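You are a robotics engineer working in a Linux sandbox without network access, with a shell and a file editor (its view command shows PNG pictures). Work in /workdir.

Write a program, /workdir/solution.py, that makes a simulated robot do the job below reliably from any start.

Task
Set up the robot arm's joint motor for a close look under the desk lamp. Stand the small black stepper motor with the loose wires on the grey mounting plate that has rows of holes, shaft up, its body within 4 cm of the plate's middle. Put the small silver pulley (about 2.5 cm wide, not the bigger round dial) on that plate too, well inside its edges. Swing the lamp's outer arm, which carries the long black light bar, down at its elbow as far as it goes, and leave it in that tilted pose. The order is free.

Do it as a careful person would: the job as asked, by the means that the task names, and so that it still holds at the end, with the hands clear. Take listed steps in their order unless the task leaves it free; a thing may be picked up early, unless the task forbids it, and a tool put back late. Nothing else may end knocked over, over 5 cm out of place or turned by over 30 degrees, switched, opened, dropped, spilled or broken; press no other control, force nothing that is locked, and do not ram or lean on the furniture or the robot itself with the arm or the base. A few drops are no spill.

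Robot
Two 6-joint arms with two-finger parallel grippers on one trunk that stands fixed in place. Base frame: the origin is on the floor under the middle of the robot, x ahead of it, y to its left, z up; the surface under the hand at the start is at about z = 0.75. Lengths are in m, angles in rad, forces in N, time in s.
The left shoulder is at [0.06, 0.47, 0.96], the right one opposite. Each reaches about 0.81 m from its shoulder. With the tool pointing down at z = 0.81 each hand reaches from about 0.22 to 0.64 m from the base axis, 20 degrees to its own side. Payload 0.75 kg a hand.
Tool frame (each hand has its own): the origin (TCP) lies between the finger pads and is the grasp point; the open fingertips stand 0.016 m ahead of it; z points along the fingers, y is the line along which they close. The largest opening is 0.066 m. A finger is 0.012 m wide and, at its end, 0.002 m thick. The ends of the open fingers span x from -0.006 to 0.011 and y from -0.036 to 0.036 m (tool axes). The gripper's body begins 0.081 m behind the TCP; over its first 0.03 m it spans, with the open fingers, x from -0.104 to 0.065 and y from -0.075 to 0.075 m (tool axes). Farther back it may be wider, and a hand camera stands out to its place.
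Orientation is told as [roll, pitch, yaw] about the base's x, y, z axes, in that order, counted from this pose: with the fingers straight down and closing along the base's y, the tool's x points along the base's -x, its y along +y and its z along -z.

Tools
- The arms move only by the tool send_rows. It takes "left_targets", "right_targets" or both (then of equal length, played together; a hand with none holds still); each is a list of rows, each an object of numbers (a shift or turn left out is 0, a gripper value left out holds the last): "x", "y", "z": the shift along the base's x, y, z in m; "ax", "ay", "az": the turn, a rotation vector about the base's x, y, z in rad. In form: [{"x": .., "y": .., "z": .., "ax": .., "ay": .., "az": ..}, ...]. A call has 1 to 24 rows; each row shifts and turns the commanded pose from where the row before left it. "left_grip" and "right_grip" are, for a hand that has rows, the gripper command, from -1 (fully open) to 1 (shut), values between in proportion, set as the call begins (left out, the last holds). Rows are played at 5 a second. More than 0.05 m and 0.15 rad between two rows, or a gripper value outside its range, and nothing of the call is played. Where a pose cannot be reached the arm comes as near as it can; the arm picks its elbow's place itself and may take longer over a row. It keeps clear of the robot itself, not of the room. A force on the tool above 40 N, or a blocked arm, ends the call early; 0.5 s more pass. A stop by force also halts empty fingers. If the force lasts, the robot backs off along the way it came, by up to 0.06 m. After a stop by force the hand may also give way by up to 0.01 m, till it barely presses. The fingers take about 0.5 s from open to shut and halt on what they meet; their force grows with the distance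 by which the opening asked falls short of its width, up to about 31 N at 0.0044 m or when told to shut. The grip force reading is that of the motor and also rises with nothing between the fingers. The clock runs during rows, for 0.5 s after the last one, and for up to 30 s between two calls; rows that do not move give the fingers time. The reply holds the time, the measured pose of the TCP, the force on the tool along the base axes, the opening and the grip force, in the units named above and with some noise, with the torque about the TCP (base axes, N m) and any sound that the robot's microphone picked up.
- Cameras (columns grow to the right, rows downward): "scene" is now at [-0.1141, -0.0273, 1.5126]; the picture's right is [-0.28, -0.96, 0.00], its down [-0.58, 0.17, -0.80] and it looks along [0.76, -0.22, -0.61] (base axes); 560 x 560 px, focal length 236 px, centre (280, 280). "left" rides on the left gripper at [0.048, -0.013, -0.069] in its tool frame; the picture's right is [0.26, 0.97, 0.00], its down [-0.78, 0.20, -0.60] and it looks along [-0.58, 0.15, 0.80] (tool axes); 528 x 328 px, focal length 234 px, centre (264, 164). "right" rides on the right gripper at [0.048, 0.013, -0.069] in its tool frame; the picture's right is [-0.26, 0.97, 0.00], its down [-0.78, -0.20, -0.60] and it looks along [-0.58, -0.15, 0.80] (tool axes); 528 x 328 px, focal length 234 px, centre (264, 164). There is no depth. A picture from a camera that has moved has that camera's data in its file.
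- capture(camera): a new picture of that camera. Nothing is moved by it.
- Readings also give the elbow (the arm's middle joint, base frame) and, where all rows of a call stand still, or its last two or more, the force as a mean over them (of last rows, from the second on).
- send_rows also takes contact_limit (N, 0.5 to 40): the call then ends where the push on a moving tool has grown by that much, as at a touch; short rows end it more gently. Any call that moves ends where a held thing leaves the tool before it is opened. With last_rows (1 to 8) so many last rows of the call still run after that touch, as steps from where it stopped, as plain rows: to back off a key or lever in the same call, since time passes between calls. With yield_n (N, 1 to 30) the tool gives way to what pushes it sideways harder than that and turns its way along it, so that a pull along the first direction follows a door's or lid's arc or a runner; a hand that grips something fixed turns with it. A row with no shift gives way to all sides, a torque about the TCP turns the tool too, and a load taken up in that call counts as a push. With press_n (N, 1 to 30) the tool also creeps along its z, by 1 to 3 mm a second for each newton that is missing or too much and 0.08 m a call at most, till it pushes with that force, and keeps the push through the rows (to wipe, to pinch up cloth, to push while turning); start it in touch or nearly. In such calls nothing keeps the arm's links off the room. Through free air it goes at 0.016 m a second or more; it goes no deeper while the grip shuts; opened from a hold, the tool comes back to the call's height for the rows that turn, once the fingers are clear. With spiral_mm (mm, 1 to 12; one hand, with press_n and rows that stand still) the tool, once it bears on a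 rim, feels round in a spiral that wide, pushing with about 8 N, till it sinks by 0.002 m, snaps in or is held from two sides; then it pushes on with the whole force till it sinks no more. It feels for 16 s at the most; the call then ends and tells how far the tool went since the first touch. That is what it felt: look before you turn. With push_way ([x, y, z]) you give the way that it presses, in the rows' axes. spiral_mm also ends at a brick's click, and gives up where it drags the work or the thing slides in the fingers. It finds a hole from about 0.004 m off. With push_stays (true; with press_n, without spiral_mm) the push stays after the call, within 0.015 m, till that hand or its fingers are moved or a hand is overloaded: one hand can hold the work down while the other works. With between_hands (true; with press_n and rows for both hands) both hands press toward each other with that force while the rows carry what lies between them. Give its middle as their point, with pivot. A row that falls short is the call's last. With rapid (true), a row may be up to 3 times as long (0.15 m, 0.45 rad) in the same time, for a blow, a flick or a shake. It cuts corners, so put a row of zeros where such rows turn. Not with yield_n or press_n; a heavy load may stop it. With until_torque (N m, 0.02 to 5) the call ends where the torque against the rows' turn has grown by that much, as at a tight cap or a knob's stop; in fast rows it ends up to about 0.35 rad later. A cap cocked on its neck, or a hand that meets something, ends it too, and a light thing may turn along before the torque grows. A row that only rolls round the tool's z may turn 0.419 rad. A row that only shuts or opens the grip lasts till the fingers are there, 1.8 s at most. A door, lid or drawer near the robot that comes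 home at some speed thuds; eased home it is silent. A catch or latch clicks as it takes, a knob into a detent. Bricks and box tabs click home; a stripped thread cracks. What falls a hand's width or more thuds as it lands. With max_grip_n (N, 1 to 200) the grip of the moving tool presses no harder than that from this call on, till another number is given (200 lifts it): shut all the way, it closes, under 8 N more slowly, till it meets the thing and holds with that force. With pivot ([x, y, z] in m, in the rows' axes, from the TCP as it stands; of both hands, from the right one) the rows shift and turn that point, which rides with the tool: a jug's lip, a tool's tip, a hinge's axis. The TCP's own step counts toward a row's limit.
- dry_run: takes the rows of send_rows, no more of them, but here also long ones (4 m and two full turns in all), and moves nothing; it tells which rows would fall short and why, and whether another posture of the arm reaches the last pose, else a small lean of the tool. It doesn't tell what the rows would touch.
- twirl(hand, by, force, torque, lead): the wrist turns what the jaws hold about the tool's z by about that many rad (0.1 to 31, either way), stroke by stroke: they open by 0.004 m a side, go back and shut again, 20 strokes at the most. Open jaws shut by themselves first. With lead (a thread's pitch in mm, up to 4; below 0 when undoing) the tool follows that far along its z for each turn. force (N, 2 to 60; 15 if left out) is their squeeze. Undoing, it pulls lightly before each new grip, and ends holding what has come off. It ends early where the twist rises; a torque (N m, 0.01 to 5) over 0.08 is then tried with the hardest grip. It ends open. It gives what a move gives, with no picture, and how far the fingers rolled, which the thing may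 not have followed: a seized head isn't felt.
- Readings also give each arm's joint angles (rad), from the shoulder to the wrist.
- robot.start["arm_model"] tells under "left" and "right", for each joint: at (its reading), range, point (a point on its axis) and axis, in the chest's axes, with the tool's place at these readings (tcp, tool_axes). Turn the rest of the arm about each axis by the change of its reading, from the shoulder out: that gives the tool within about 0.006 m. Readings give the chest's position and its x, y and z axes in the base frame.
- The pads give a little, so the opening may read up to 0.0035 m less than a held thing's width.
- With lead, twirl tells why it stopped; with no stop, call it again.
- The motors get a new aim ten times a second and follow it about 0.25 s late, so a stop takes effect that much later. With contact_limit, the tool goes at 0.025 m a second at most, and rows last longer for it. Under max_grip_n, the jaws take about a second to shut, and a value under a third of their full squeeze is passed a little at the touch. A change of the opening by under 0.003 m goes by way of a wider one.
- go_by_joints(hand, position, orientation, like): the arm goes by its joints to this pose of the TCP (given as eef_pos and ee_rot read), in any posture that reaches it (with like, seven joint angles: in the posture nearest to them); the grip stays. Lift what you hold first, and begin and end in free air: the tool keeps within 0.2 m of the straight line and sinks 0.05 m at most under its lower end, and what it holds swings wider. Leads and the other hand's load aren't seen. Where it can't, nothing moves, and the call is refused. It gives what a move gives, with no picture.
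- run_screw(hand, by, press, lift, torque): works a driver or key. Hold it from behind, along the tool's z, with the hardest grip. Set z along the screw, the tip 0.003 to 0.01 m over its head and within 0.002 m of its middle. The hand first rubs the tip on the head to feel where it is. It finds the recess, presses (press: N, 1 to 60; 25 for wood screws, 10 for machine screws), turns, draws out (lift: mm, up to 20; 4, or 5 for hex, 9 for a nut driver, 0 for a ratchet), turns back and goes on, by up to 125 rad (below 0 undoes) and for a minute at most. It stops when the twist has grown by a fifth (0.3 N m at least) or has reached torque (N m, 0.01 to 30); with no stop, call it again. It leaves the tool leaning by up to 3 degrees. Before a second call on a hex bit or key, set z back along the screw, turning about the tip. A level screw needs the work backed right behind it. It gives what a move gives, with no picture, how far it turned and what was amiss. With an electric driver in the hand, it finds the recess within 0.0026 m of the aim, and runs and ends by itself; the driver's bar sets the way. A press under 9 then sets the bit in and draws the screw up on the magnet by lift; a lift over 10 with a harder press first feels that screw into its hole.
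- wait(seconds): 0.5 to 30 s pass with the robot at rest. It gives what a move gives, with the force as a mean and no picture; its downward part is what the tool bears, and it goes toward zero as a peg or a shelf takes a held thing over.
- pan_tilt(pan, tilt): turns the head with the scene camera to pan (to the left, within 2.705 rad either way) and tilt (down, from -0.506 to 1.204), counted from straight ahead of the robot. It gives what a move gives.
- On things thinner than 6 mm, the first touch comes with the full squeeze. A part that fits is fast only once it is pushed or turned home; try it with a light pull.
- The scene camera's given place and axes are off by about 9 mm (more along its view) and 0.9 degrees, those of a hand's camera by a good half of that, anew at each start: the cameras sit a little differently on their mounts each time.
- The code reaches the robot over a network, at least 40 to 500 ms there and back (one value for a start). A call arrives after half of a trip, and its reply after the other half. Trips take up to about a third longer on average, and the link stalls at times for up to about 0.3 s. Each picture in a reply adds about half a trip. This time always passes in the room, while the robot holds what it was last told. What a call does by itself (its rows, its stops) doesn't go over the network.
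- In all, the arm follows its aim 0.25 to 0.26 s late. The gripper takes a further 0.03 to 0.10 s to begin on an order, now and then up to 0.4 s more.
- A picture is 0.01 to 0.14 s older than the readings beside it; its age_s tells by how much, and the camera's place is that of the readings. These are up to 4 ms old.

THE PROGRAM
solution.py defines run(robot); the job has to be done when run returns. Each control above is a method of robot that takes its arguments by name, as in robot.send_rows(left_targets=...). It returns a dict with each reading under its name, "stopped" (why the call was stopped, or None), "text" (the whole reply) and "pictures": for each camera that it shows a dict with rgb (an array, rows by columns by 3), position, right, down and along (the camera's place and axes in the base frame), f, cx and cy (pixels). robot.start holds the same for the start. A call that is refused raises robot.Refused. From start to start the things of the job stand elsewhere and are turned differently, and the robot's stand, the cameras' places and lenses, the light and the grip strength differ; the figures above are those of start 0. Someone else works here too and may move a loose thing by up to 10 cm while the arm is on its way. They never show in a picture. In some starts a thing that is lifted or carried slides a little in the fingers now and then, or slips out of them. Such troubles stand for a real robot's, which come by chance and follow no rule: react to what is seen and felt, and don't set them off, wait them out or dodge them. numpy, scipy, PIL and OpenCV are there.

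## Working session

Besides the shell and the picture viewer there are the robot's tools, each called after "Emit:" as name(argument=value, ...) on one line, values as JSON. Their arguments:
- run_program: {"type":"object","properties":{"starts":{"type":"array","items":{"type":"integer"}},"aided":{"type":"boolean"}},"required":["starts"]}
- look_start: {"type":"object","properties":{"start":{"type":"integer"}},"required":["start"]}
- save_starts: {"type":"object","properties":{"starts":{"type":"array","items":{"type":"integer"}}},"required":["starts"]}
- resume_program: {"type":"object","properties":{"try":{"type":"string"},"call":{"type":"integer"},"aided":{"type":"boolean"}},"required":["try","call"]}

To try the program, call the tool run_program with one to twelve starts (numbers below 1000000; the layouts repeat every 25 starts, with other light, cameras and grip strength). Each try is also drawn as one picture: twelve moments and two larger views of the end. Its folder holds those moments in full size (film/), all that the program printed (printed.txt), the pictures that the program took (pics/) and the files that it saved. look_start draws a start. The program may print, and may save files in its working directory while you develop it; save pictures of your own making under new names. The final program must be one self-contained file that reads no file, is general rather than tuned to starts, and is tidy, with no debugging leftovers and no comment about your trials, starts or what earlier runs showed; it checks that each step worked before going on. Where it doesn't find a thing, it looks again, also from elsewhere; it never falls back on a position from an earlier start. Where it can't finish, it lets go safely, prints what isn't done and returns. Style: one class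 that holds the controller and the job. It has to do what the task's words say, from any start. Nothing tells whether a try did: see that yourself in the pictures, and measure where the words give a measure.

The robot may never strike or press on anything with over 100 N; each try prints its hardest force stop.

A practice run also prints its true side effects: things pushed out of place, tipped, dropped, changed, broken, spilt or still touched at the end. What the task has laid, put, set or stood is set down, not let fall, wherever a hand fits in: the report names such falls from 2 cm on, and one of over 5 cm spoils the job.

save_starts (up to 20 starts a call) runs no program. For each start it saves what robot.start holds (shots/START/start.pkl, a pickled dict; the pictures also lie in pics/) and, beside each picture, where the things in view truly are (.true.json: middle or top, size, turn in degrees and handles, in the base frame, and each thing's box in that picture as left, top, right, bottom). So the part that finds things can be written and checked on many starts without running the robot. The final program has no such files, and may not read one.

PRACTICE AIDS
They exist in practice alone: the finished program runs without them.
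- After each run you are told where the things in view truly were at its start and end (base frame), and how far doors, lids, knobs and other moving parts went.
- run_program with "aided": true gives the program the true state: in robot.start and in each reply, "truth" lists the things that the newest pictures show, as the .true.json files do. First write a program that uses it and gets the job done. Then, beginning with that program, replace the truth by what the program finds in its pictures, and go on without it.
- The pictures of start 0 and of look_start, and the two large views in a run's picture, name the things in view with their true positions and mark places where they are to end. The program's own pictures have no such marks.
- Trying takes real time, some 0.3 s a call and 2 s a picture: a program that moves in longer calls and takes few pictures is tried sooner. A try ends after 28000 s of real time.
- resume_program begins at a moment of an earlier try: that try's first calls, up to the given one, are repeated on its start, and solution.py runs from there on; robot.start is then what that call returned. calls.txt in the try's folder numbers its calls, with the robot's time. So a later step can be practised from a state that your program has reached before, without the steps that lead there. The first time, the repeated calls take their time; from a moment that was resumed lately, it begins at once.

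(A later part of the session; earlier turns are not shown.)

View /workdir/v/a.png

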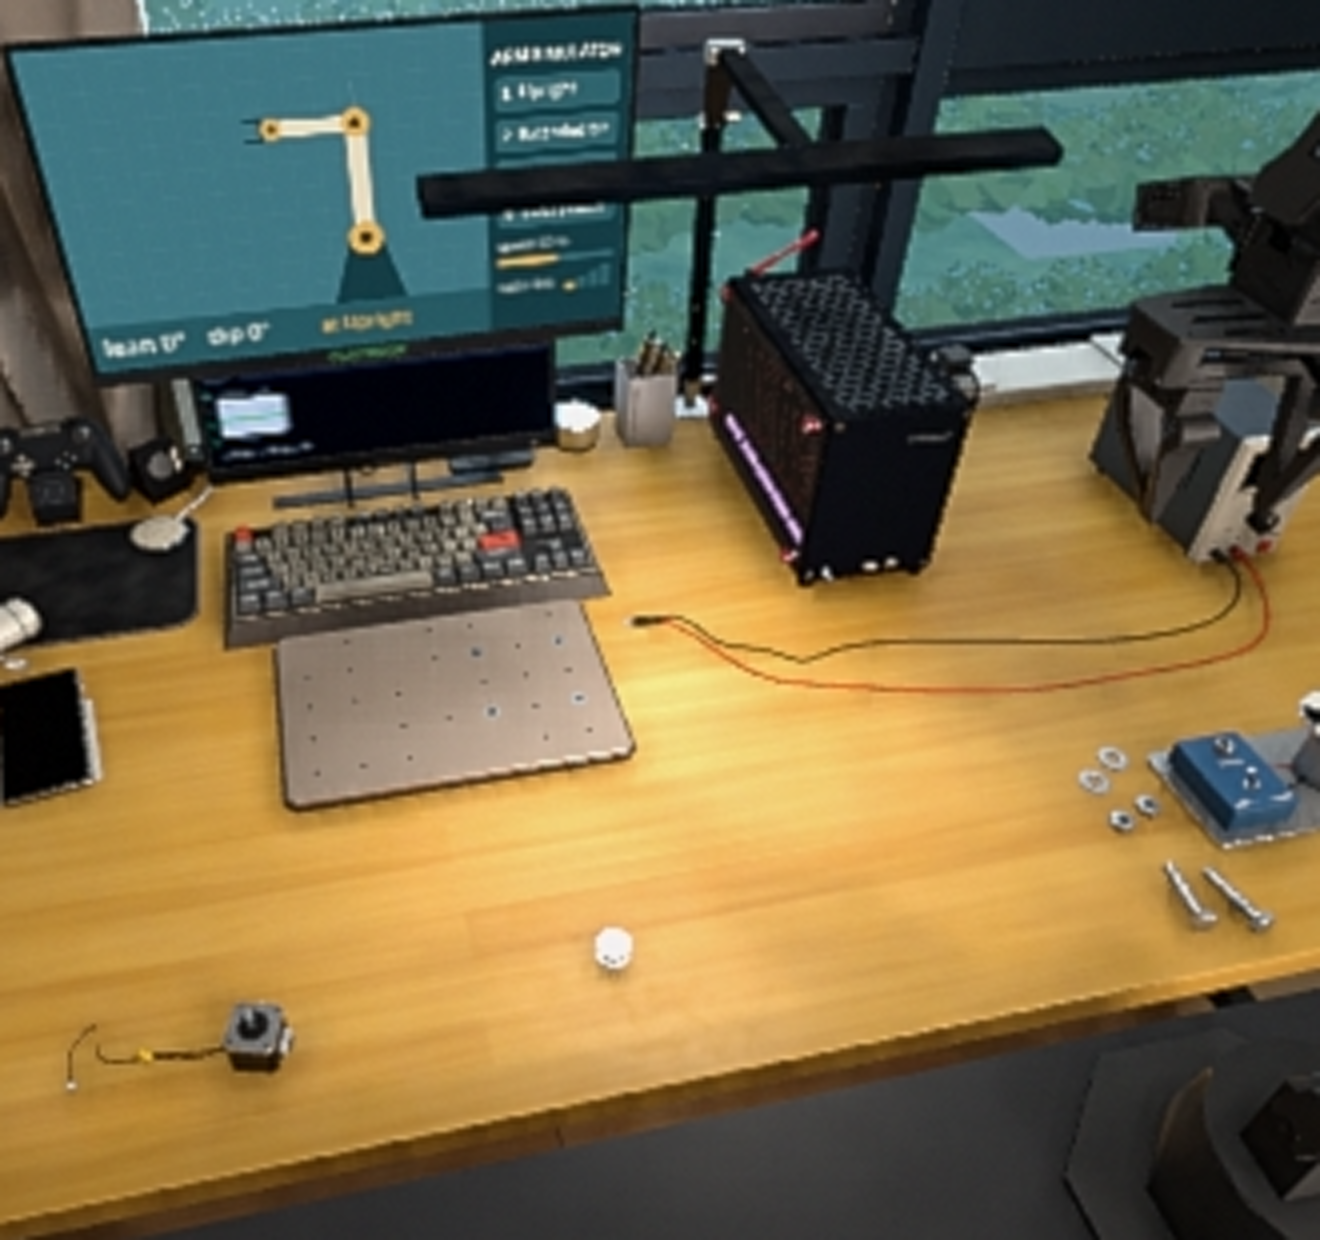

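View /workdir/v/b.png

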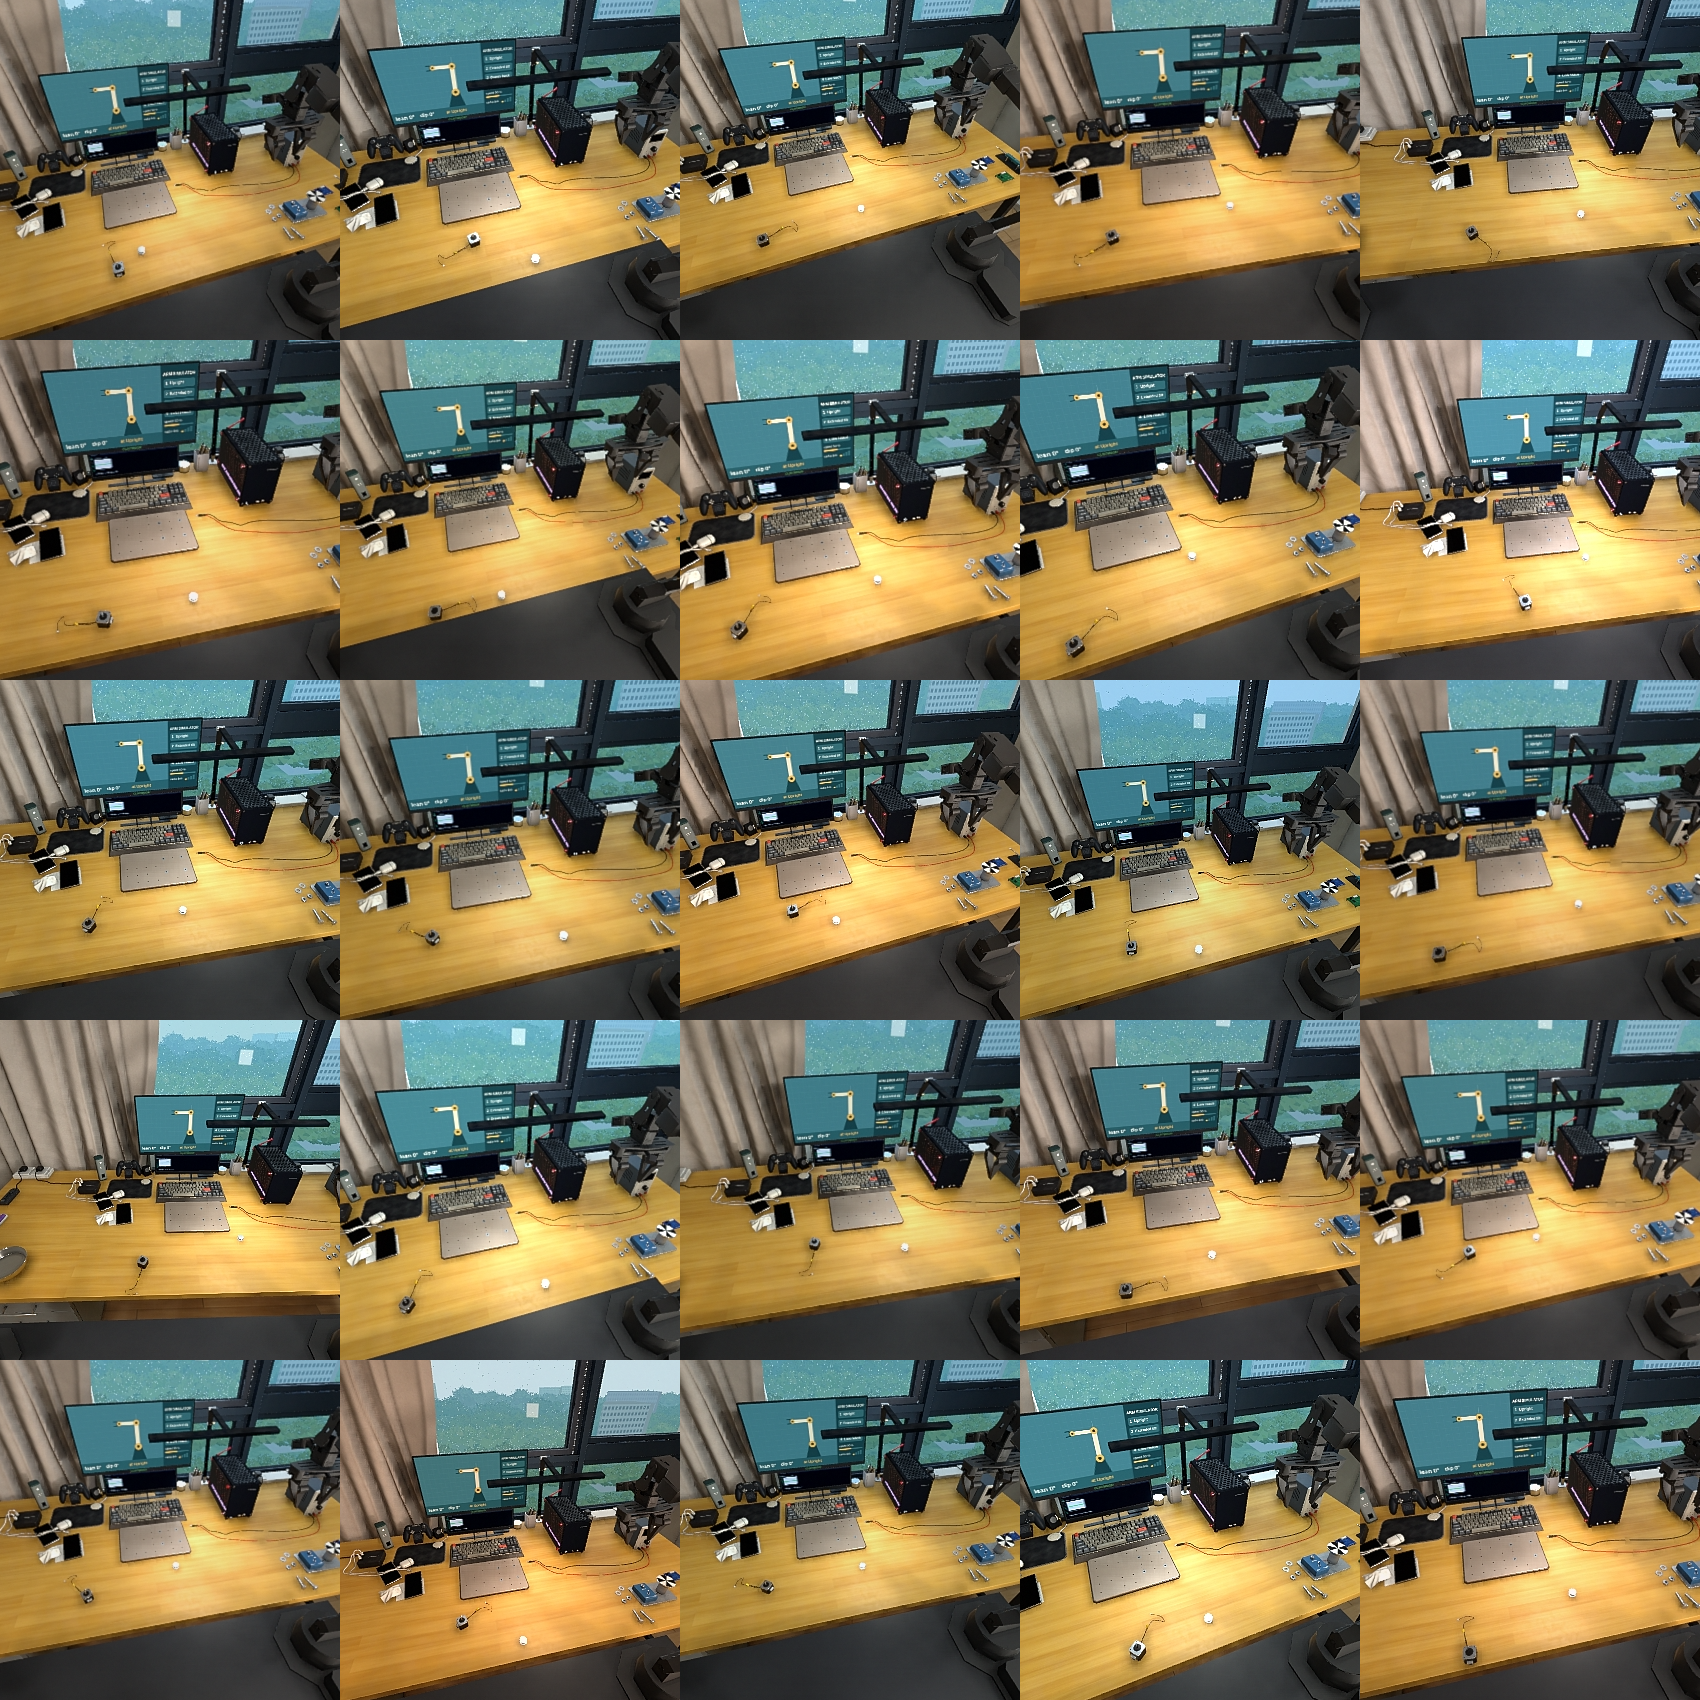

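```bash
cd /workdir; mkdir -p dev; cat > dev/base.py <<'EOF'
import numpy as np, pickle, cv2, time, os
from scipy.spatial.transform import Rotation as Rot
R0=np.diag([-1.,1.,-1.])
def rot_of(rpy): return Rot.from_euler('xyz',rpy).as_matrix()@R0
def rpy_of(R): return Rot.from_matrix(R@R0).as_euler('xyz')
def tool(heading,tilt,roll=0.):
    return Rot.from_euler('z',heading).as_matrix()@Rot.from_euler('y',-tilt).as_matrix()@Rot.from_euler('z',roll).as_matrix()@R0
class X:
    def __init__(s,robot):
        s.r=robot; s.last=robot.start; s.log=[]; s.truth={t['name']:t for t in robot.start.get('truth',[])} if isinstance(robot.start.get('truth',[]),list) else robot.start['truth']
    def take(s,rep,tag=''):
        s.last=rep; s.log.append((tag,rep)); return rep
    def pose(s,h): return np.array(s.last[h+'_eef_pos']),rot_of(s.last[h+'_ee_rot'])
    def shift(s,h,d,w=(0,0,0),step=0.03,astep=0.1,tag='',hold=0,**kw):
        d=np.array(d,float);w=np.array(w,float)
        n=max(1,int(np.ceil(max(np.linalg.norm(d)/step,np.linalg.norm(w)/astep))))
        row=dict(zip(['x','y','z','ax','ay','az'],map(float,np.r_[d,w]/n)))
        rows=[row]*n+[{'x':0.}]*hold
        while rows:
            rep=s.take(s.r.send_rows(**{h+'_targets':rows[:24]},**kw),tag); rows=rows[24:]
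            if rep['stopped']: print('STOP',rep['stopped']); break
        return rep
    def go(s,h,p,R=None,it=1,**kw):
        for i in range(it):
            p0,Rc=s.pose(h)
            w=Rot.from_matrix(R@Rc.T).as_rotvec() if R is not None else np.zeros(3)
            s.shift(h,np.array(p)-p0,w,**kw)
            p1,R1=s.pose(h)
            print(h,'t',s.last['t'],'goal',np.round(p,3),'err mm',np.round(1000*(p1-p),1),'deg',np.round(np.degrees(Rot.from_matrix(R1@(R if R is not None else Rc).T).as_rotvec()),1),'F',s.last[h+'_force'],'q',s.last[h+'_joint angles'])
    def grip(s,h,g,**kw):
        return s.take(s.r.send_rows(**{h+'_targets':[{'x':0.}]*3,h+'_grip':g},**kw))
    def cap(s,c,tag=''):
        rep=s.take(s.r.capture(camera=c),tag); return rep['pictures'][c]
    def save(s): pickle.dump(s.log,open('log.pkl','wb'))
EOF
cat dev/base.py > solution.py; cat >> solution.py <<'EOF'
def run(robot):
    x=X(robot)
    print(os.getcwd(), robot.start.keys()); print(robot.start['truth'])
    T=x.truth
    m=np.array(T['stepper motor']['centre']); u=np.array(T['large pulley']['centre']); P=np.array(T['mounting plate']['top'])
    hd=np.arctan2(m[1]-.47,m[0]-.06)
    x.go('left',m+[0,0,0.15],tool(hd,0),it=2)
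    print(x.last['text']); print(x.last.keys(), x.last['pictures'].keys())
    x.cap('left'); print(x.last['text']); print(x.last.keys())
    x.go('left',m+[0,0,0.09],tool(hd,0),it=2); x.cap('left')
    x.go('left',m+[0,0,0.05],tool(hd,0),it=2); x.cap('left')
    x.go('left',m+[0,0,0.05],tool(hd,0,1.2),it=2); x.cap('left')
    x.go('left',m+[0,0,0.05],tool(hd,0,-1.2),it=2); x.cap('left'); x.cap('scene')
    x.go('left',m+[0,0,0.15],tool(hd,0),it=1)
    x.go('left',[.3,.47,1.1],tool(0,0),it=1)
    hd=np.arctan2(u[1]+.47,u[0]-.06)
    x.go('right',u+[0,0,0.15],tool(hd,0),it=2); x.cap('right')
    x.go('right',u+[0,0,0.05],tool(hd,0),it=2); x.cap('right')
    x.go('right',u+[0,0,0.05],tool(hd,0.4),it=2); x.cap('right')
    x.grip('right',1.); x.cap('right'); x.grip('right',-1.)
    hd=np.arctan2(P[1]+.47,P[0]-.06)
    x.go('right',P+[-.1,-.05,0.12],tool(hd,0.4),it=2); x.cap('right')
    x.go('right',P+[0,0,0.07],tool(hd,0.7),it=2); x.cap('right'); x.cap('scene')
    x.save()
EOF
```

```text
(no output)
```

Emit:
run_program(starts=[0], aided=true)

```text
start 0: the program crashed; ended at 6 s after 3 calls; force stops 0; side effects: none; picture: runs/004_start0/film.png
truly, at the start (base frame, m): stepper motor middle [0.389, 0.034, 0.766], turned 1.0 degrees; mounting plate top [0.626, -0.097, 0.766], turned -90.0 degrees; large pulley middle [0.39, -0.067, 0.757], turned 114.0 degrees; lamp head middle [0.559, -0.298, 1.253], turned to -25.0 degrees (shut -25.0, open 25.0); bolt middle [0.3, -0.62, 0.759], turned -10.0 degrees; nut middle [0.375, -0.615, 0.754], turned -90.0 degrees; bolt middle [0.29, -0.655, 0.759], turned 7.0 degrees; steel parts dish middle [0.36, 0.66, 0.771], turned -90.0 degrees; nut middle [0.385, -0.645, 0.754], turned -70.0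 degrees
truly, at the end (base frame, m): stepper motor middle [0.389, 0.034, 0.766], turned 1.0 degrees; mounting plate top [0.626, -0.097, 0.766], turned -90.0 degrees; large pulley middle [0.39, -0.067, 0.757], turned 114.0 degrees; lamp head middle [0.559, -0.298, 1.253], turned to -25.0 degrees (shut -25.0, open 25.0); motor shaft middle [0.336, 0.02, 0.793], turned to 0.0 degrees (shut 0.0, open 360.0); mounting plate middle [0.626, -0.097, 0.758], turned -90.0 degrees; tissue middle [0.639, 0.27, 0.75]; phone middle [0.659, 0.259, 0.754], turned -81.0 degrees; function key middle [0.771, 0.047, 0.78], slid to -0.0 (shut 0.0, open 0.004); ctrl key middle [0.771, 0.071, 0.78], slid to -0.0 (shut 0.0, open 0.004); space key middle [0.771, -0.048, 0.781], slid to -0.0 (shut 0.0, open 0.004); crumpled tissue middle [0.628, 0.347, 0.764]; shift key middle [0.79, 0.061, 0.782], slid to -0.0 (shut 0.0, open 0.004); bolt middle [0.3, -0.62, 0.759], turned -10.0 degrees; right alt key middle [0.772, -0.12, 0.78], slid to -0.0 (shut 0.0, open 0.004); letter n key middle [0.79, -0.065, 0.782], slid to -0.0 (shut 0.0, open 0.004)
truly, parts that move: lamp head turns from -25 (shut) to 25 (open) degrees: -25 at the start, -25 to -25 on the way, -25 at the end; space key slides from 0 (shut) to 4 (open) mm: -0 at the start, -0 to -0 on the way, -0 at the end; motor shaft turns from 0 (shut) to 360 (open) degrees: 0 at the start, 0 to 0 on the way, 0 at the end; function key slides from 0 (shut) to 4 (open) mm: -0 at the start, -0 to -0 on the way, -0 at the end; ctrl key slides from 0 (shut) to 4 (open) mm: -0 at the start, -0 to -0 on the way, -0 at the end; shift key slides from 0 (shut) to 4 (open) mm: -0 at the start, -0 to -0 on the way, -0 at the end; right alt key slides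 from 0 (shut) to 4 (open) mm: -0 at the start, -0 to -0 on the way, -0 at the end; letter n key slides from 0 (shut) to 4 (open) mm: -0 at the start, -0 to -0 on the way, -0 at the end
 [0.36, 0.66, 0.771], 'size': [0.15, 0.146, 0.042], 'yaw': -90.0, 'tilt': 0, 'foot_top_z': [0.75, 0.792]}, {'name': 'nut', 'centre': [0.385, -0.645, 0.754], 'size': [0.019, 0.016, 0.008], 'yaw': -70.0, 'tilt': 0, 'foot_top_z': [0.75, 0.758]}]
left t 4.1 goal [0.389 0.034 0.916] err mm [-0.6  4.9 -5.5] deg [0.1 0.1 0.4] F [-13.7, 19.2, -3.8] q [0.92, 0.73, 0.0, 0.953, 0.0, 1.461, 0.0]
left t 5.2 goal [0.389 0.034 0.916] err mm [-0.1 -1.5 -0.5] deg [ 0.2  0.1 -0. ] F [-9.8, 13.7, -1.4] q [0.927, 0.754, 0.0, 0.892, 0.0, 1.501, 0.0]
t: 5.2
left_eef_pos: [0.3889, 0.0325, 0.9155]
left_ee_rot: [0.0, 0.004, -0.925]
left_force: [-9.8, 13.7, -1.4]
left_moment: [-0.1, -0.01, 0.0]
left_opening: 0.0661
left_grip_force: 0.1
left_joint angles: [0.927, 0.754, 0.0, 0.892, 0.0, 1.501, 0.0]
left_elbow: [0.2076, 0.2724, 1.1373]
right_eef_pos: [0.3006, -0.47, 1.1584]
right_ee_rot: [-0.001, 0.006, -0.002]
right_force: [0.3, -0.4, -1.7]
right_moment: [0.07, -0.23, 0.04]
right_opening: 0.0658
right_grip_force: 0.0
right_joint angles: [0.0, -0.335, 0.0, 1.583, -0.002, 1.901, 0.002]
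right_elbow: [0.0189, -0.4702, 1.2625]
left joints allow a turn about the tool's z of: [2.967, -2.967]
chest position: [-0.0002, 0.0001, 0.9599]
chest axes: [[1.0, 0.0, 0.0], [0.0, 1.0, 0.0], [0.0, 0.0, 1.0]]
head pan, tilt: [-0.286, 0.651]
dict_keys(['stopped', 'text', 't', 'left_eef_pos', 'left_ee_rot', 'left_force', 'left_moment', 'left_opening', 'left_grip_force', 'left_joint angles', 'left_elbow', 'right_eef_pos', 'right_ee_rot', 'right_force', 'right_moment', 'right_opening', 'right_grip_force', 'right_joint angles', 'right_elbow', "left joints allow a turn about the tool's z of", 'chest position', 'chest axes', 'head pan, tilt', 'truth', 'pictures']) dict_keys([])
taken
dict_keys(['stopped', 'text', 'taken', 'truth', 'pictures'])
Traceback (most recent call last):
  File "solution.py", line 44, in run
    x.go('left',m+[0,0,0.09],tool(hd,0),it=2); x.cap('left')
    ~~~~^^^^^^^^^^^^^^^^^^^^^^^^^^^^^^^^^^^^^
  File "solution.py", line 25, in go
    p0,Rc=s.pose(h)
          ~~~~~~^^^
  File "solution.py", line 13, in pose
    def pose(s,h): return np.array(s.last[h+'_eef_pos']),rot_of(s.last[h+'_ee_rot'])
                                   ~~~~~~^^^^^^^^^^^^^^
KeyError: 'left_eef_pos'
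```

```bash
cd /workdir; python3 - <<'EOF'
for f in ['dev/base.py','solution.py']:
    s=open(f).read()
    s=s.replace("s.last=rep; s.log.append((tag,rep)); return rep","s.last={**s.last,**rep}; s.log.append((tag,s.last)); return rep")
    s=s.replace("print(os.getcwd(), robot.start.keys()); print(robot.start['truth'])","print(os.getcwd())")
    s=s.replace("    print(x.last['text']); print(x.last.keys(), x.last['pictures'].keys())\n","").replace("; print(x.last['text']); print(x.last.keys())","")
    open(f,'w').write(s)
EOF
```

```text
(no output)
```

Emit:
run_program(starts=[0], aided=true)

```text
start 0: the program ran to its end; ended at 53 s after 38 calls; force stops 0; side effects: none; picture: runs/005_start0/film.png
truly, at the start (base frame, m): stepper motor middle [0.389, 0.034, 0.766], turned 1.0 degrees; mounting plate top [0.626, -0.097, 0.766], turned -90.0 degrees; large pulley middle [0.39, -0.067, 0.757], turned 114.0 degrees; lamp head middle [0.559, -0.298, 1.253], turned to -25.0 degrees (shut -25.0, open 25.0); bolt middle [0.3, -0.62, 0.759], turned -10.0 degrees; nut middle [0.375, -0.615, 0.754], turned -90.0 degrees; bolt middle [0.29, -0.655, 0.759], turned 7.0 degrees; steel parts dish middle [0.36, 0.66, 0.771], turned -90.0 degrees; nut middle [0.385, -0.645, 0.754], turned -70.0 degrees
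truly, at the end (base frame, m): stepper motor middle [0.389, 0.034, 0.766], turned 1.0 degrees; mounting plate top [0.626, -0.097, 0.766], turned -90.0 degrees; large pulley middle [0.39, -0.067, 0.757], turned 114.0 degrees; lamp head middle [0.559, -0.298, 1.253], turned to -25.0 degrees (shut -25.0, open 25.0); mounting plate middle [0.626, -0.097, 0.758], turned -90.0 degrees; right alt key middle [0.772, -0.12, 0.78], slid to -0.0 (shut 0.0, open 0.004); system key middle [0.772, -0.144, 0.78], slid to -0.0 (shut 0.0, open 0.004); space key middle [0.771, -0.048, 0.781], slid to -0.0 (shut 0.0, open 0.004); menu key middle [0.772, -0.168, 0.78], slid to -0.0 (shut 0.0, open 0.004); letter m key middle [0.791, -0.084, 0.782], slid to -0.0 (shut 0.0, open 0.004); dot key middle [0.791, -0.122, 0.782], slid to -0.0 (shut 0.0, open 0.004); letter n key middle [0.79, -0.065, 0.782], slid to -0.0 (shut 0.0, open 0.004); slash key middle [0.791, -0.141, 0.782], slid to -0.0 (shut 0.0, open 0.004); letter b key middle [0.79, -0.046, 0.782], slid to -0.0 (shut 0.0, open 0.004); right ctrl key middle [0.772, -0.191, 0.78], slid to -0.0 (shut 0.0, open 0.004); letter v key middle [0.79, -0.027, 0.782], slid to -0.0 (shut 0.0, open 0.004)
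truly, parts that move: lamp head turns from -25 (shut) to 25 (open) degrees: -25 at the start, -25 to -25 on the way, -25 at the end; space key slides from 0 (shut) to 4 (open) mm: -0 at the start, -0 to -0 on the way, -0 at the end; motor shaft turns from 0 (shut) to 360 (open) degrees: 0 at the start, 0 to 0 on the way, 0 at the end; function key slides from 0 (shut) to 4 (open) mm: -0 at the start, -0 to -0 on the way, -0 at the end; ctrl key slides from 0 (shut) to 4 (open) mm: -0 at the start, -0 to -0 on the way, -0 at the end; shift key slides from 0 (shut) to 4 (open) mm: -0 at the start, -0 to -0 on the way, -0 at the end; right alt key slides from 0 (shut) to 4 (open) mm: -0 at the start, -0 to -0 on the way, -0 at the end; letter n key slides from 0 (shut) to 4 (open) mm: -0 at the start, -0 to -0 on the way, -0 at the end
, 0.0, 1.068, 0.0, 1.229, 0.0]
left t 14.2 goal [0.389 0.034 0.816] err mm [-0.9  2.6 -4.6] deg [ 0.6  0.  -0.2] F [-6.9, 8.6, 3.4] q [0.925, 0.845, 0.0, 1.079, -0.005, 1.229, 1.199]
left t 15.2 goal [0.389 0.034 0.816] err mm [ 0.2  0.6 -2.1] deg [ 0.2 -0.1  0.2] F [-12.5, 16.7, 0.8] q [0.925, 0.845, 0.0, 1.068, -0.003, 1.23, 1.204]
left t 22.2 goal [0.389 0.034 0.816] err mm [ 1.4 -0.8  2.2] deg [1.2 1.5 0.6] F [-2.7, 4.4, 3.9] q [0.92, 0.869, 0.0, 1.007, 0.009, 1.297, -1.196]
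left t 23.1 goal [0.389 0.034 0.816] err mm [ -2.1   4.  -16.8] deg [ 1.1  1.2 -0.2] F [14.6, -17.4, -4.0] q [0.922, 0.869, 0.0, 1.073, 0.005, 1.227, -1.208]
left t 27.2 goal [0.389 0.034 0.916] err mm [ 2.5 -2.1 -5.4] deg [ 3.3 -0.7 -0.7] F [-2.0, 2.3, -8.1] q [0.939, 0.808, 0.0, 0.812, -0.042, 1.564, 0.003]
left t 31.4 goal [0.3  0.47 1.1 ] err mm [ 3.3 -3.2 18.7] deg [ 0.3 -1.4  0.6] F [2.9, -0.9, -6.8] q [0.017, -0.379, 0.0, 1.758, -0.005, 1.74, 0.026]
right t 35.5 goal [ 0.39  -0.067  0.907] err mm [ 0.5 -4.2 -2.2] deg [ 0.1  0.1 -0.4] F [-12.3, -15.3, -3.1] q [0.878, 0.628, 0.0, 1.154, 0.002, 1.36, 0.0]
right t 36.5 goal [ 0.39  -0.067  0.907] err mm [ 0.1  2.6 -1.6] deg [0.  0.  0.1] F [-13.0, -17.3, -2.3] q [0.888, 0.648, 0.0, 1.117, 0.0, 1.377, 0.0]
right t 38.4 goal [ 0.39  -0.067  0.807] err mm [-1.5  1.   4.4] deg [ 0.1 -0.2  0.2] F [2.6, 2.5, 6.2] q [0.888, 0.752, 0.0, 1.255, -0.002, 1.131, 0.0]
right t 39.4 goal [ 0.39  -0.067  0.807] err mm [-1.3 -0.1 -1.6] deg [-0.2  0.1  0.3] F [-1.9, -2.2, 4.6] q [0.887, 0.763, 0.0, 1.258, 0.0, 1.124, -0.005]
right t 41.6 goal [ 0.39  -0.067  0.807] err mm [ -4.7  -5.9 -18.9] deg [-1.6  1.4 -0.1] F [10.2, 14.1, -6.9] q [0.883, 0.6, 0.0, 1.696, 0.002, 0.483, -0.002]
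right t 42.6 goal [ 0.39  -0.067  0.807] err mm [-0.4 -1.3 -3.4] deg [0.1 0.3 0. ] F [-1.2, -0.9, -9.3] q [0.881, 0.571, 0.0, 1.696, 0.016, 0.476, -0.017]
right t 48.6 goal [ 0.526 -0.147  0.886] err mm [1.4 4.6 8. ] deg [ 0.6 -1.5 -0. ] F [-10.7, -7.2, -2.8] q [0.618, 0.553, 0.0, 1.386, -0.028, 0.777, 0.049]
right t 49.5 goal [ 0.526 -0.147  0.886] err mm [2.5 0.8 9.4] deg [ 0.2 -0.2  0.1] F [-16.4, -9.9, -1.2] q [0.607, 0.559, 0.0, 1.365, -0.014, 0.813, 0.03]
right t 51.7 goal [ 0.626 -0.097  0.836] err mm [-2.2 -4.1 -4.3] deg [-0.3  0.9 -0.1] F [-16.2, -10.2, 4.1] q [0.578, 0.892, 0.0, 1.075, 0.01, 0.49, -0.009]
right t 52.6 goal [ 0.626 -0.097  0.836] err mm [ 2.5 -1.6 -0.9] deg [ 0.3 -0.5 -0.1] F [-9.1, -6.3, 4.1] q [0.578, 0.897, 0.0, 1.063, 0.005, 0.473, -0.007]
```

```bash
cd /workdir; ls -R runs/005_start0 | head -70; cat runs/005_start0/printed.txt | head -8; cat runs/005_start0/calls.txt | head -8; cat > dev/mont.py <<'EOF'
import sys,cv2,numpy as np
def mont(files,out,cols=3,scale=1.0):
    ims=[cv2.imread(f) if isinstance(f,str) else f for f in files]
    h=max(i.shape[0] for i in ims);w=max(i.shape[1] for i in ims)
    ims=[cv2.copyMakeBorder(i,0,h-i.shape[0],0,w-i.shape[1],0) for i in ims]
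    for i,f in zip(ims,files):
        if isinstance(f,str): cv2.putText(i,f.split('/')[-1][:-4],(3,12),0,0.4,(0,255,0),1)
    while len(ims)%cols: ims.append(ims[0]*0)
    im=np.vstack([np.hstack(ims[i:i+cols]) for i in range(0,len(ims),cols)])
    if scale!=1: im=cv2.resize(im,None,fx=scale,fy=scale,interpolation=cv2.INTER_CUBIC if scale>1 else cv2.INTER_AREA)
    cv2.imwrite(out,im)
if __name__=='__main__': mont(sys.argv[4:],sys.argv[1],int(sys.argv[2]),float(sys.argv[3]))
EOF
python3 dev/mont.py v/a.png 3 1 $(ls runs/005_start0/pics/*left.png runs/005_start0/pics/*right.png | grep -v 000_)
```

```text
runs/005_start0:
calls.txt
film
film.png
log.pkl
pics
printed.txt
solution.py

runs/005_start0/film:
00_0s.png
01_5s.png
02_11s.png
03_21s.png
04_24s.png
05_32s.png
06_32s.png
07_37s.png
08_43s.png
09_49s.png
10_53s.png
11_53s.png

runs/005_start0/pics:
000_left.json
000_left.png
000_right.json
000_right.png
000_scene.json
000_scene.png
004_left.json
004_left.png
007_left.json
007_left.png
011_left.json
011_left.png
014_left.json
014_left.png
019_left.json
019_left.png
020_scene.json
020_scene.png
026_right.json
026_right.png
030_right.json
030_right.png
034_right.json
034_right.png
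036_right.json
036_right.png
041_right.json
041_right.png
044_right.json
044_right.png
045_scene.json
045_scene.png
/workdir/runs/005_start0
left t 4.1 goal [0.389 0.034 0.916] err mm [-0.6  4.9 -5.5] deg [0.1 0.1 0.4] F [-13.7, 19.2, -3.8] q [0.92, 0.73, 0.0, 0.953, 0.0, 1.461, 0.0]
left t 5.2 goal [0.389 0.034 0.916] err mm [ 0.  -1.5  0. ] deg [ 0.2  0.1 -0. ] F [-9.9, 13.9, -1.4] q [0.927, 0.754, 0.0, 0.89, 0.0, 1.503, 0.0]
left t 6.9 goal [0.389 0.034 0.856] err mm [-0.8 -2.2  4.7] deg [-0.2 -0.3 -0.3] F [2.0, -3.7, 6.1] q [0.929, 0.787, 0.0, 1.018, -0.002, 1.333, -0.003]
left t 8.0 goal [0.389 0.034 0.856] err mm [-1.8  0.9 -3.5] deg [ 0.1 -0.1 -0.3] F [-1.1, 0.7, 3.0] q [0.927, 0.787, 0.0, 1.044, -0.002, 1.311, -0.003]
left t 9.6 goal [0.389 0.034 0.816] err mm [ 0.2 -0.7  4.6] deg [-0.1 -0.1 -0.1] F [2.1, -1.9, 5.2] q [0.925, 0.836, 0.0, 1.061, 0.0, 1.243, -0.002]
left t 10.5 goal [0.389 0.034 0.816] err mm [ 0.1 -0.6 -0.4] deg [-0.1 -0.1 -0. ] F [1.4, -3.4, 5.9] q [0.925, 0.843, 0.0, 1.068, 0.0, 1.229, 0.0]
left t 14.2 goal [0.389 0.034 0.816] err mm [-0.9  2.6 -4.6] deg [ 0.6  0.  -0.2] F [-6.9, 8.6, 3.4] q [0.925, 0.845, 0.0, 1.079, -0.005, 1.229, 1.199]
1 4.1 s send_rows
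2 5.2 s send_rows
3 5.4 s capture
4 6.9 s send_rows
5 8.0 s send_rows
6 8.3 s capture
7 9.6 s send_rows
8 10.5 s send_rows
```

View /workdir/v/a.png

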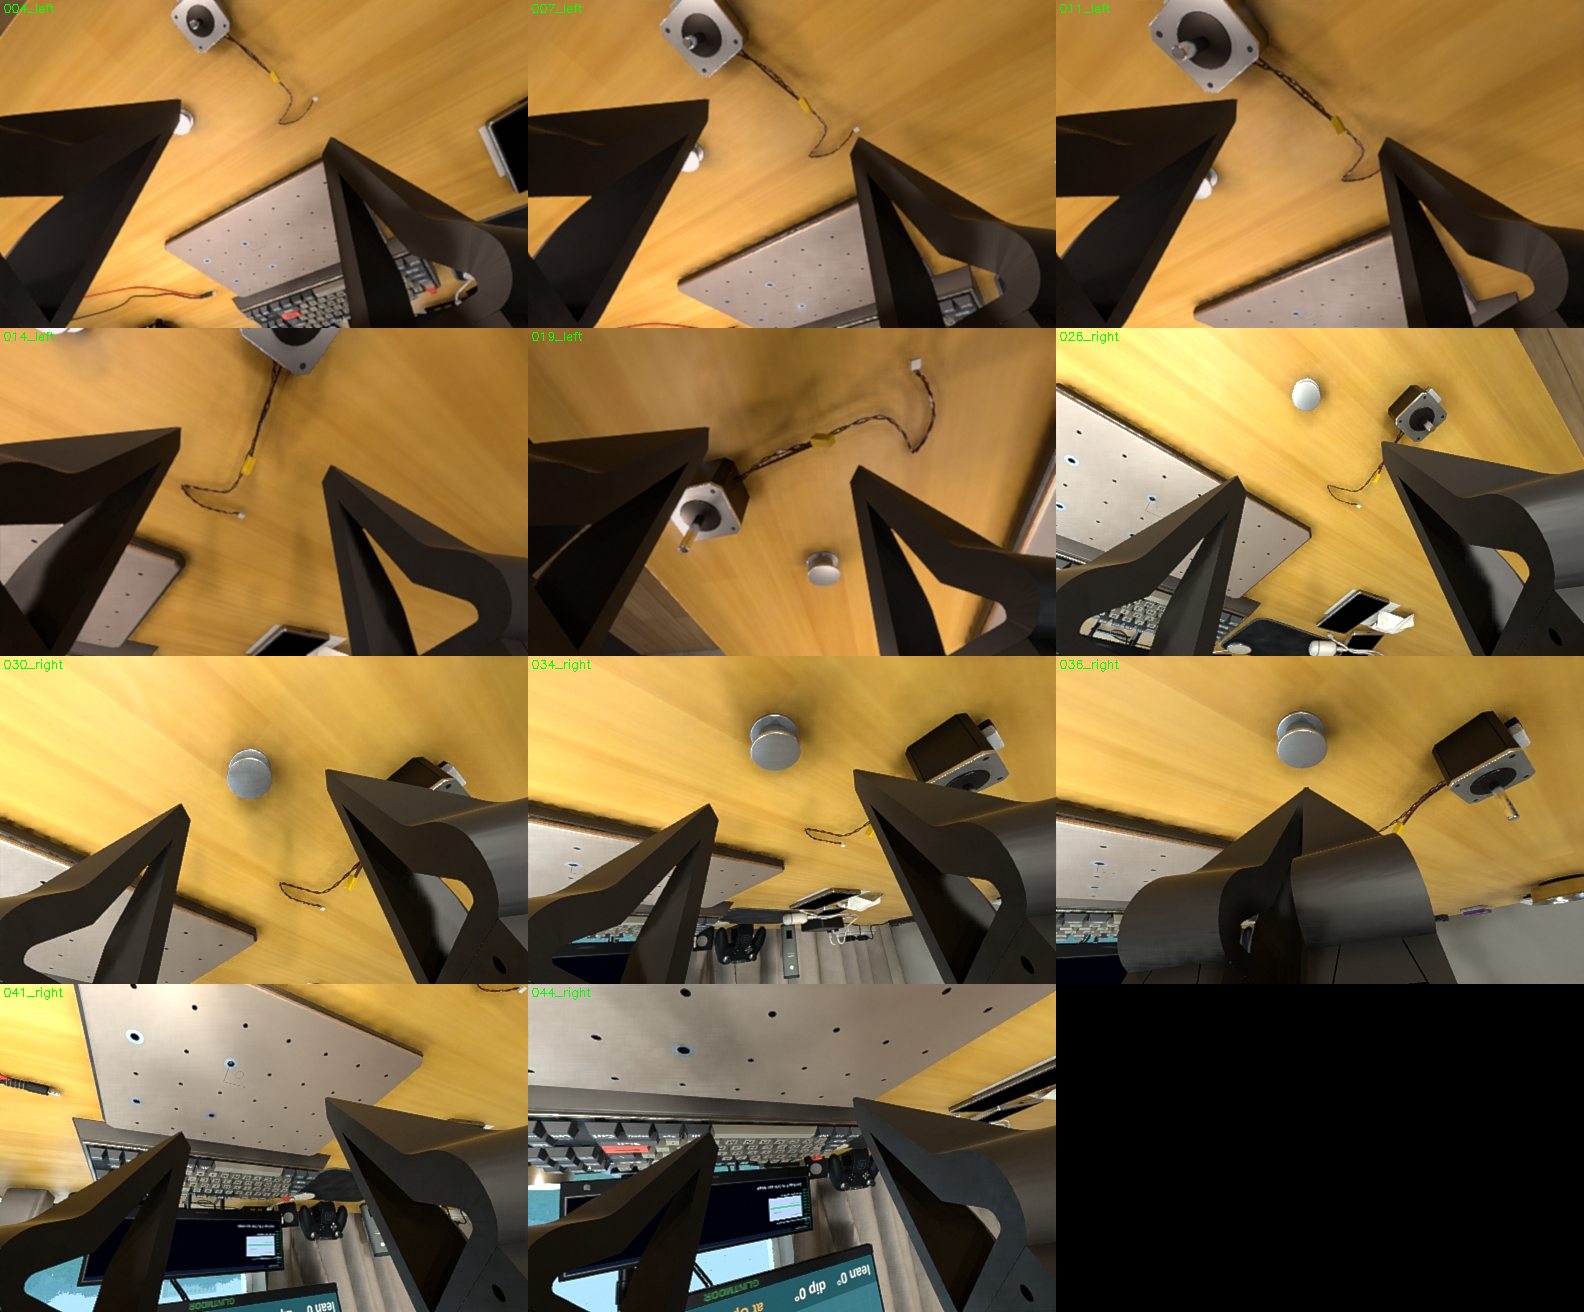

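View /workdir/runs/005_start0/film.png

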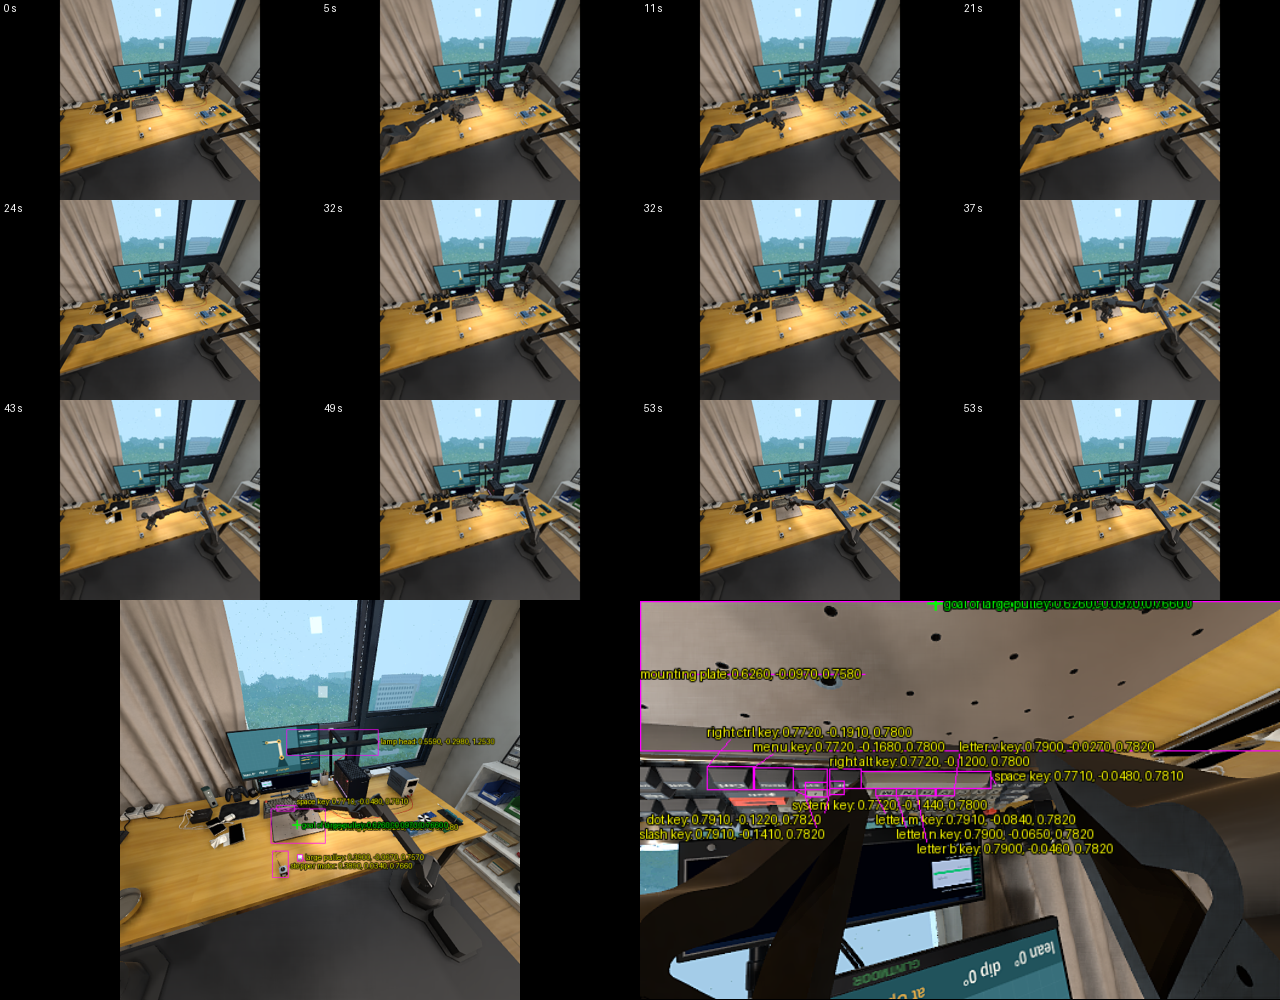

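```bash
cd /workdir; python3 - <<'EOF'
import cv2,numpy as np,sys
sys.path.insert(0,'dev')
from mont import mont
P='runs/005_start0/pics/'
def crop(f,x,y,w=150,h=130,k=5):
    im=cv2.imread(P+f)[y:y+h,x:x+w]
    im=(255*(im/255.)**0.7).astype(np.uint8)
    im=cv2.resize(im,None,fx=k,fy=k,interpolation=cv2.INTER_CUBIC)
    for a in range((x//20+1)*20,x+w,20): cv2.putText(im,str(a),(int((a-x+.5)*k)-2,12),0,.4,(0,0,255),1); cv2.line(im,(int((a-x+.5)*k),14),(int((a-x+.5)*k),24),(0,0,255))
    for a in range((y//20+1)*20,y+h,20): cv2.putText(im,str(a),(12,int((a-y+.5)*k)+4),0,.4,(0,0,255),1); cv2.line(im,(0,int((a-y+.5)*k)),(10,int((a-y+.5)*k)),(0,0,255))
    return im
mont([crop('036_right.png',350,45),crop('007_left.png',120,0),crop('019_left.png',120,110),crop('034_right.png',180,30)],'v/a.png',2)
EOF
```

```text
(no output)
```

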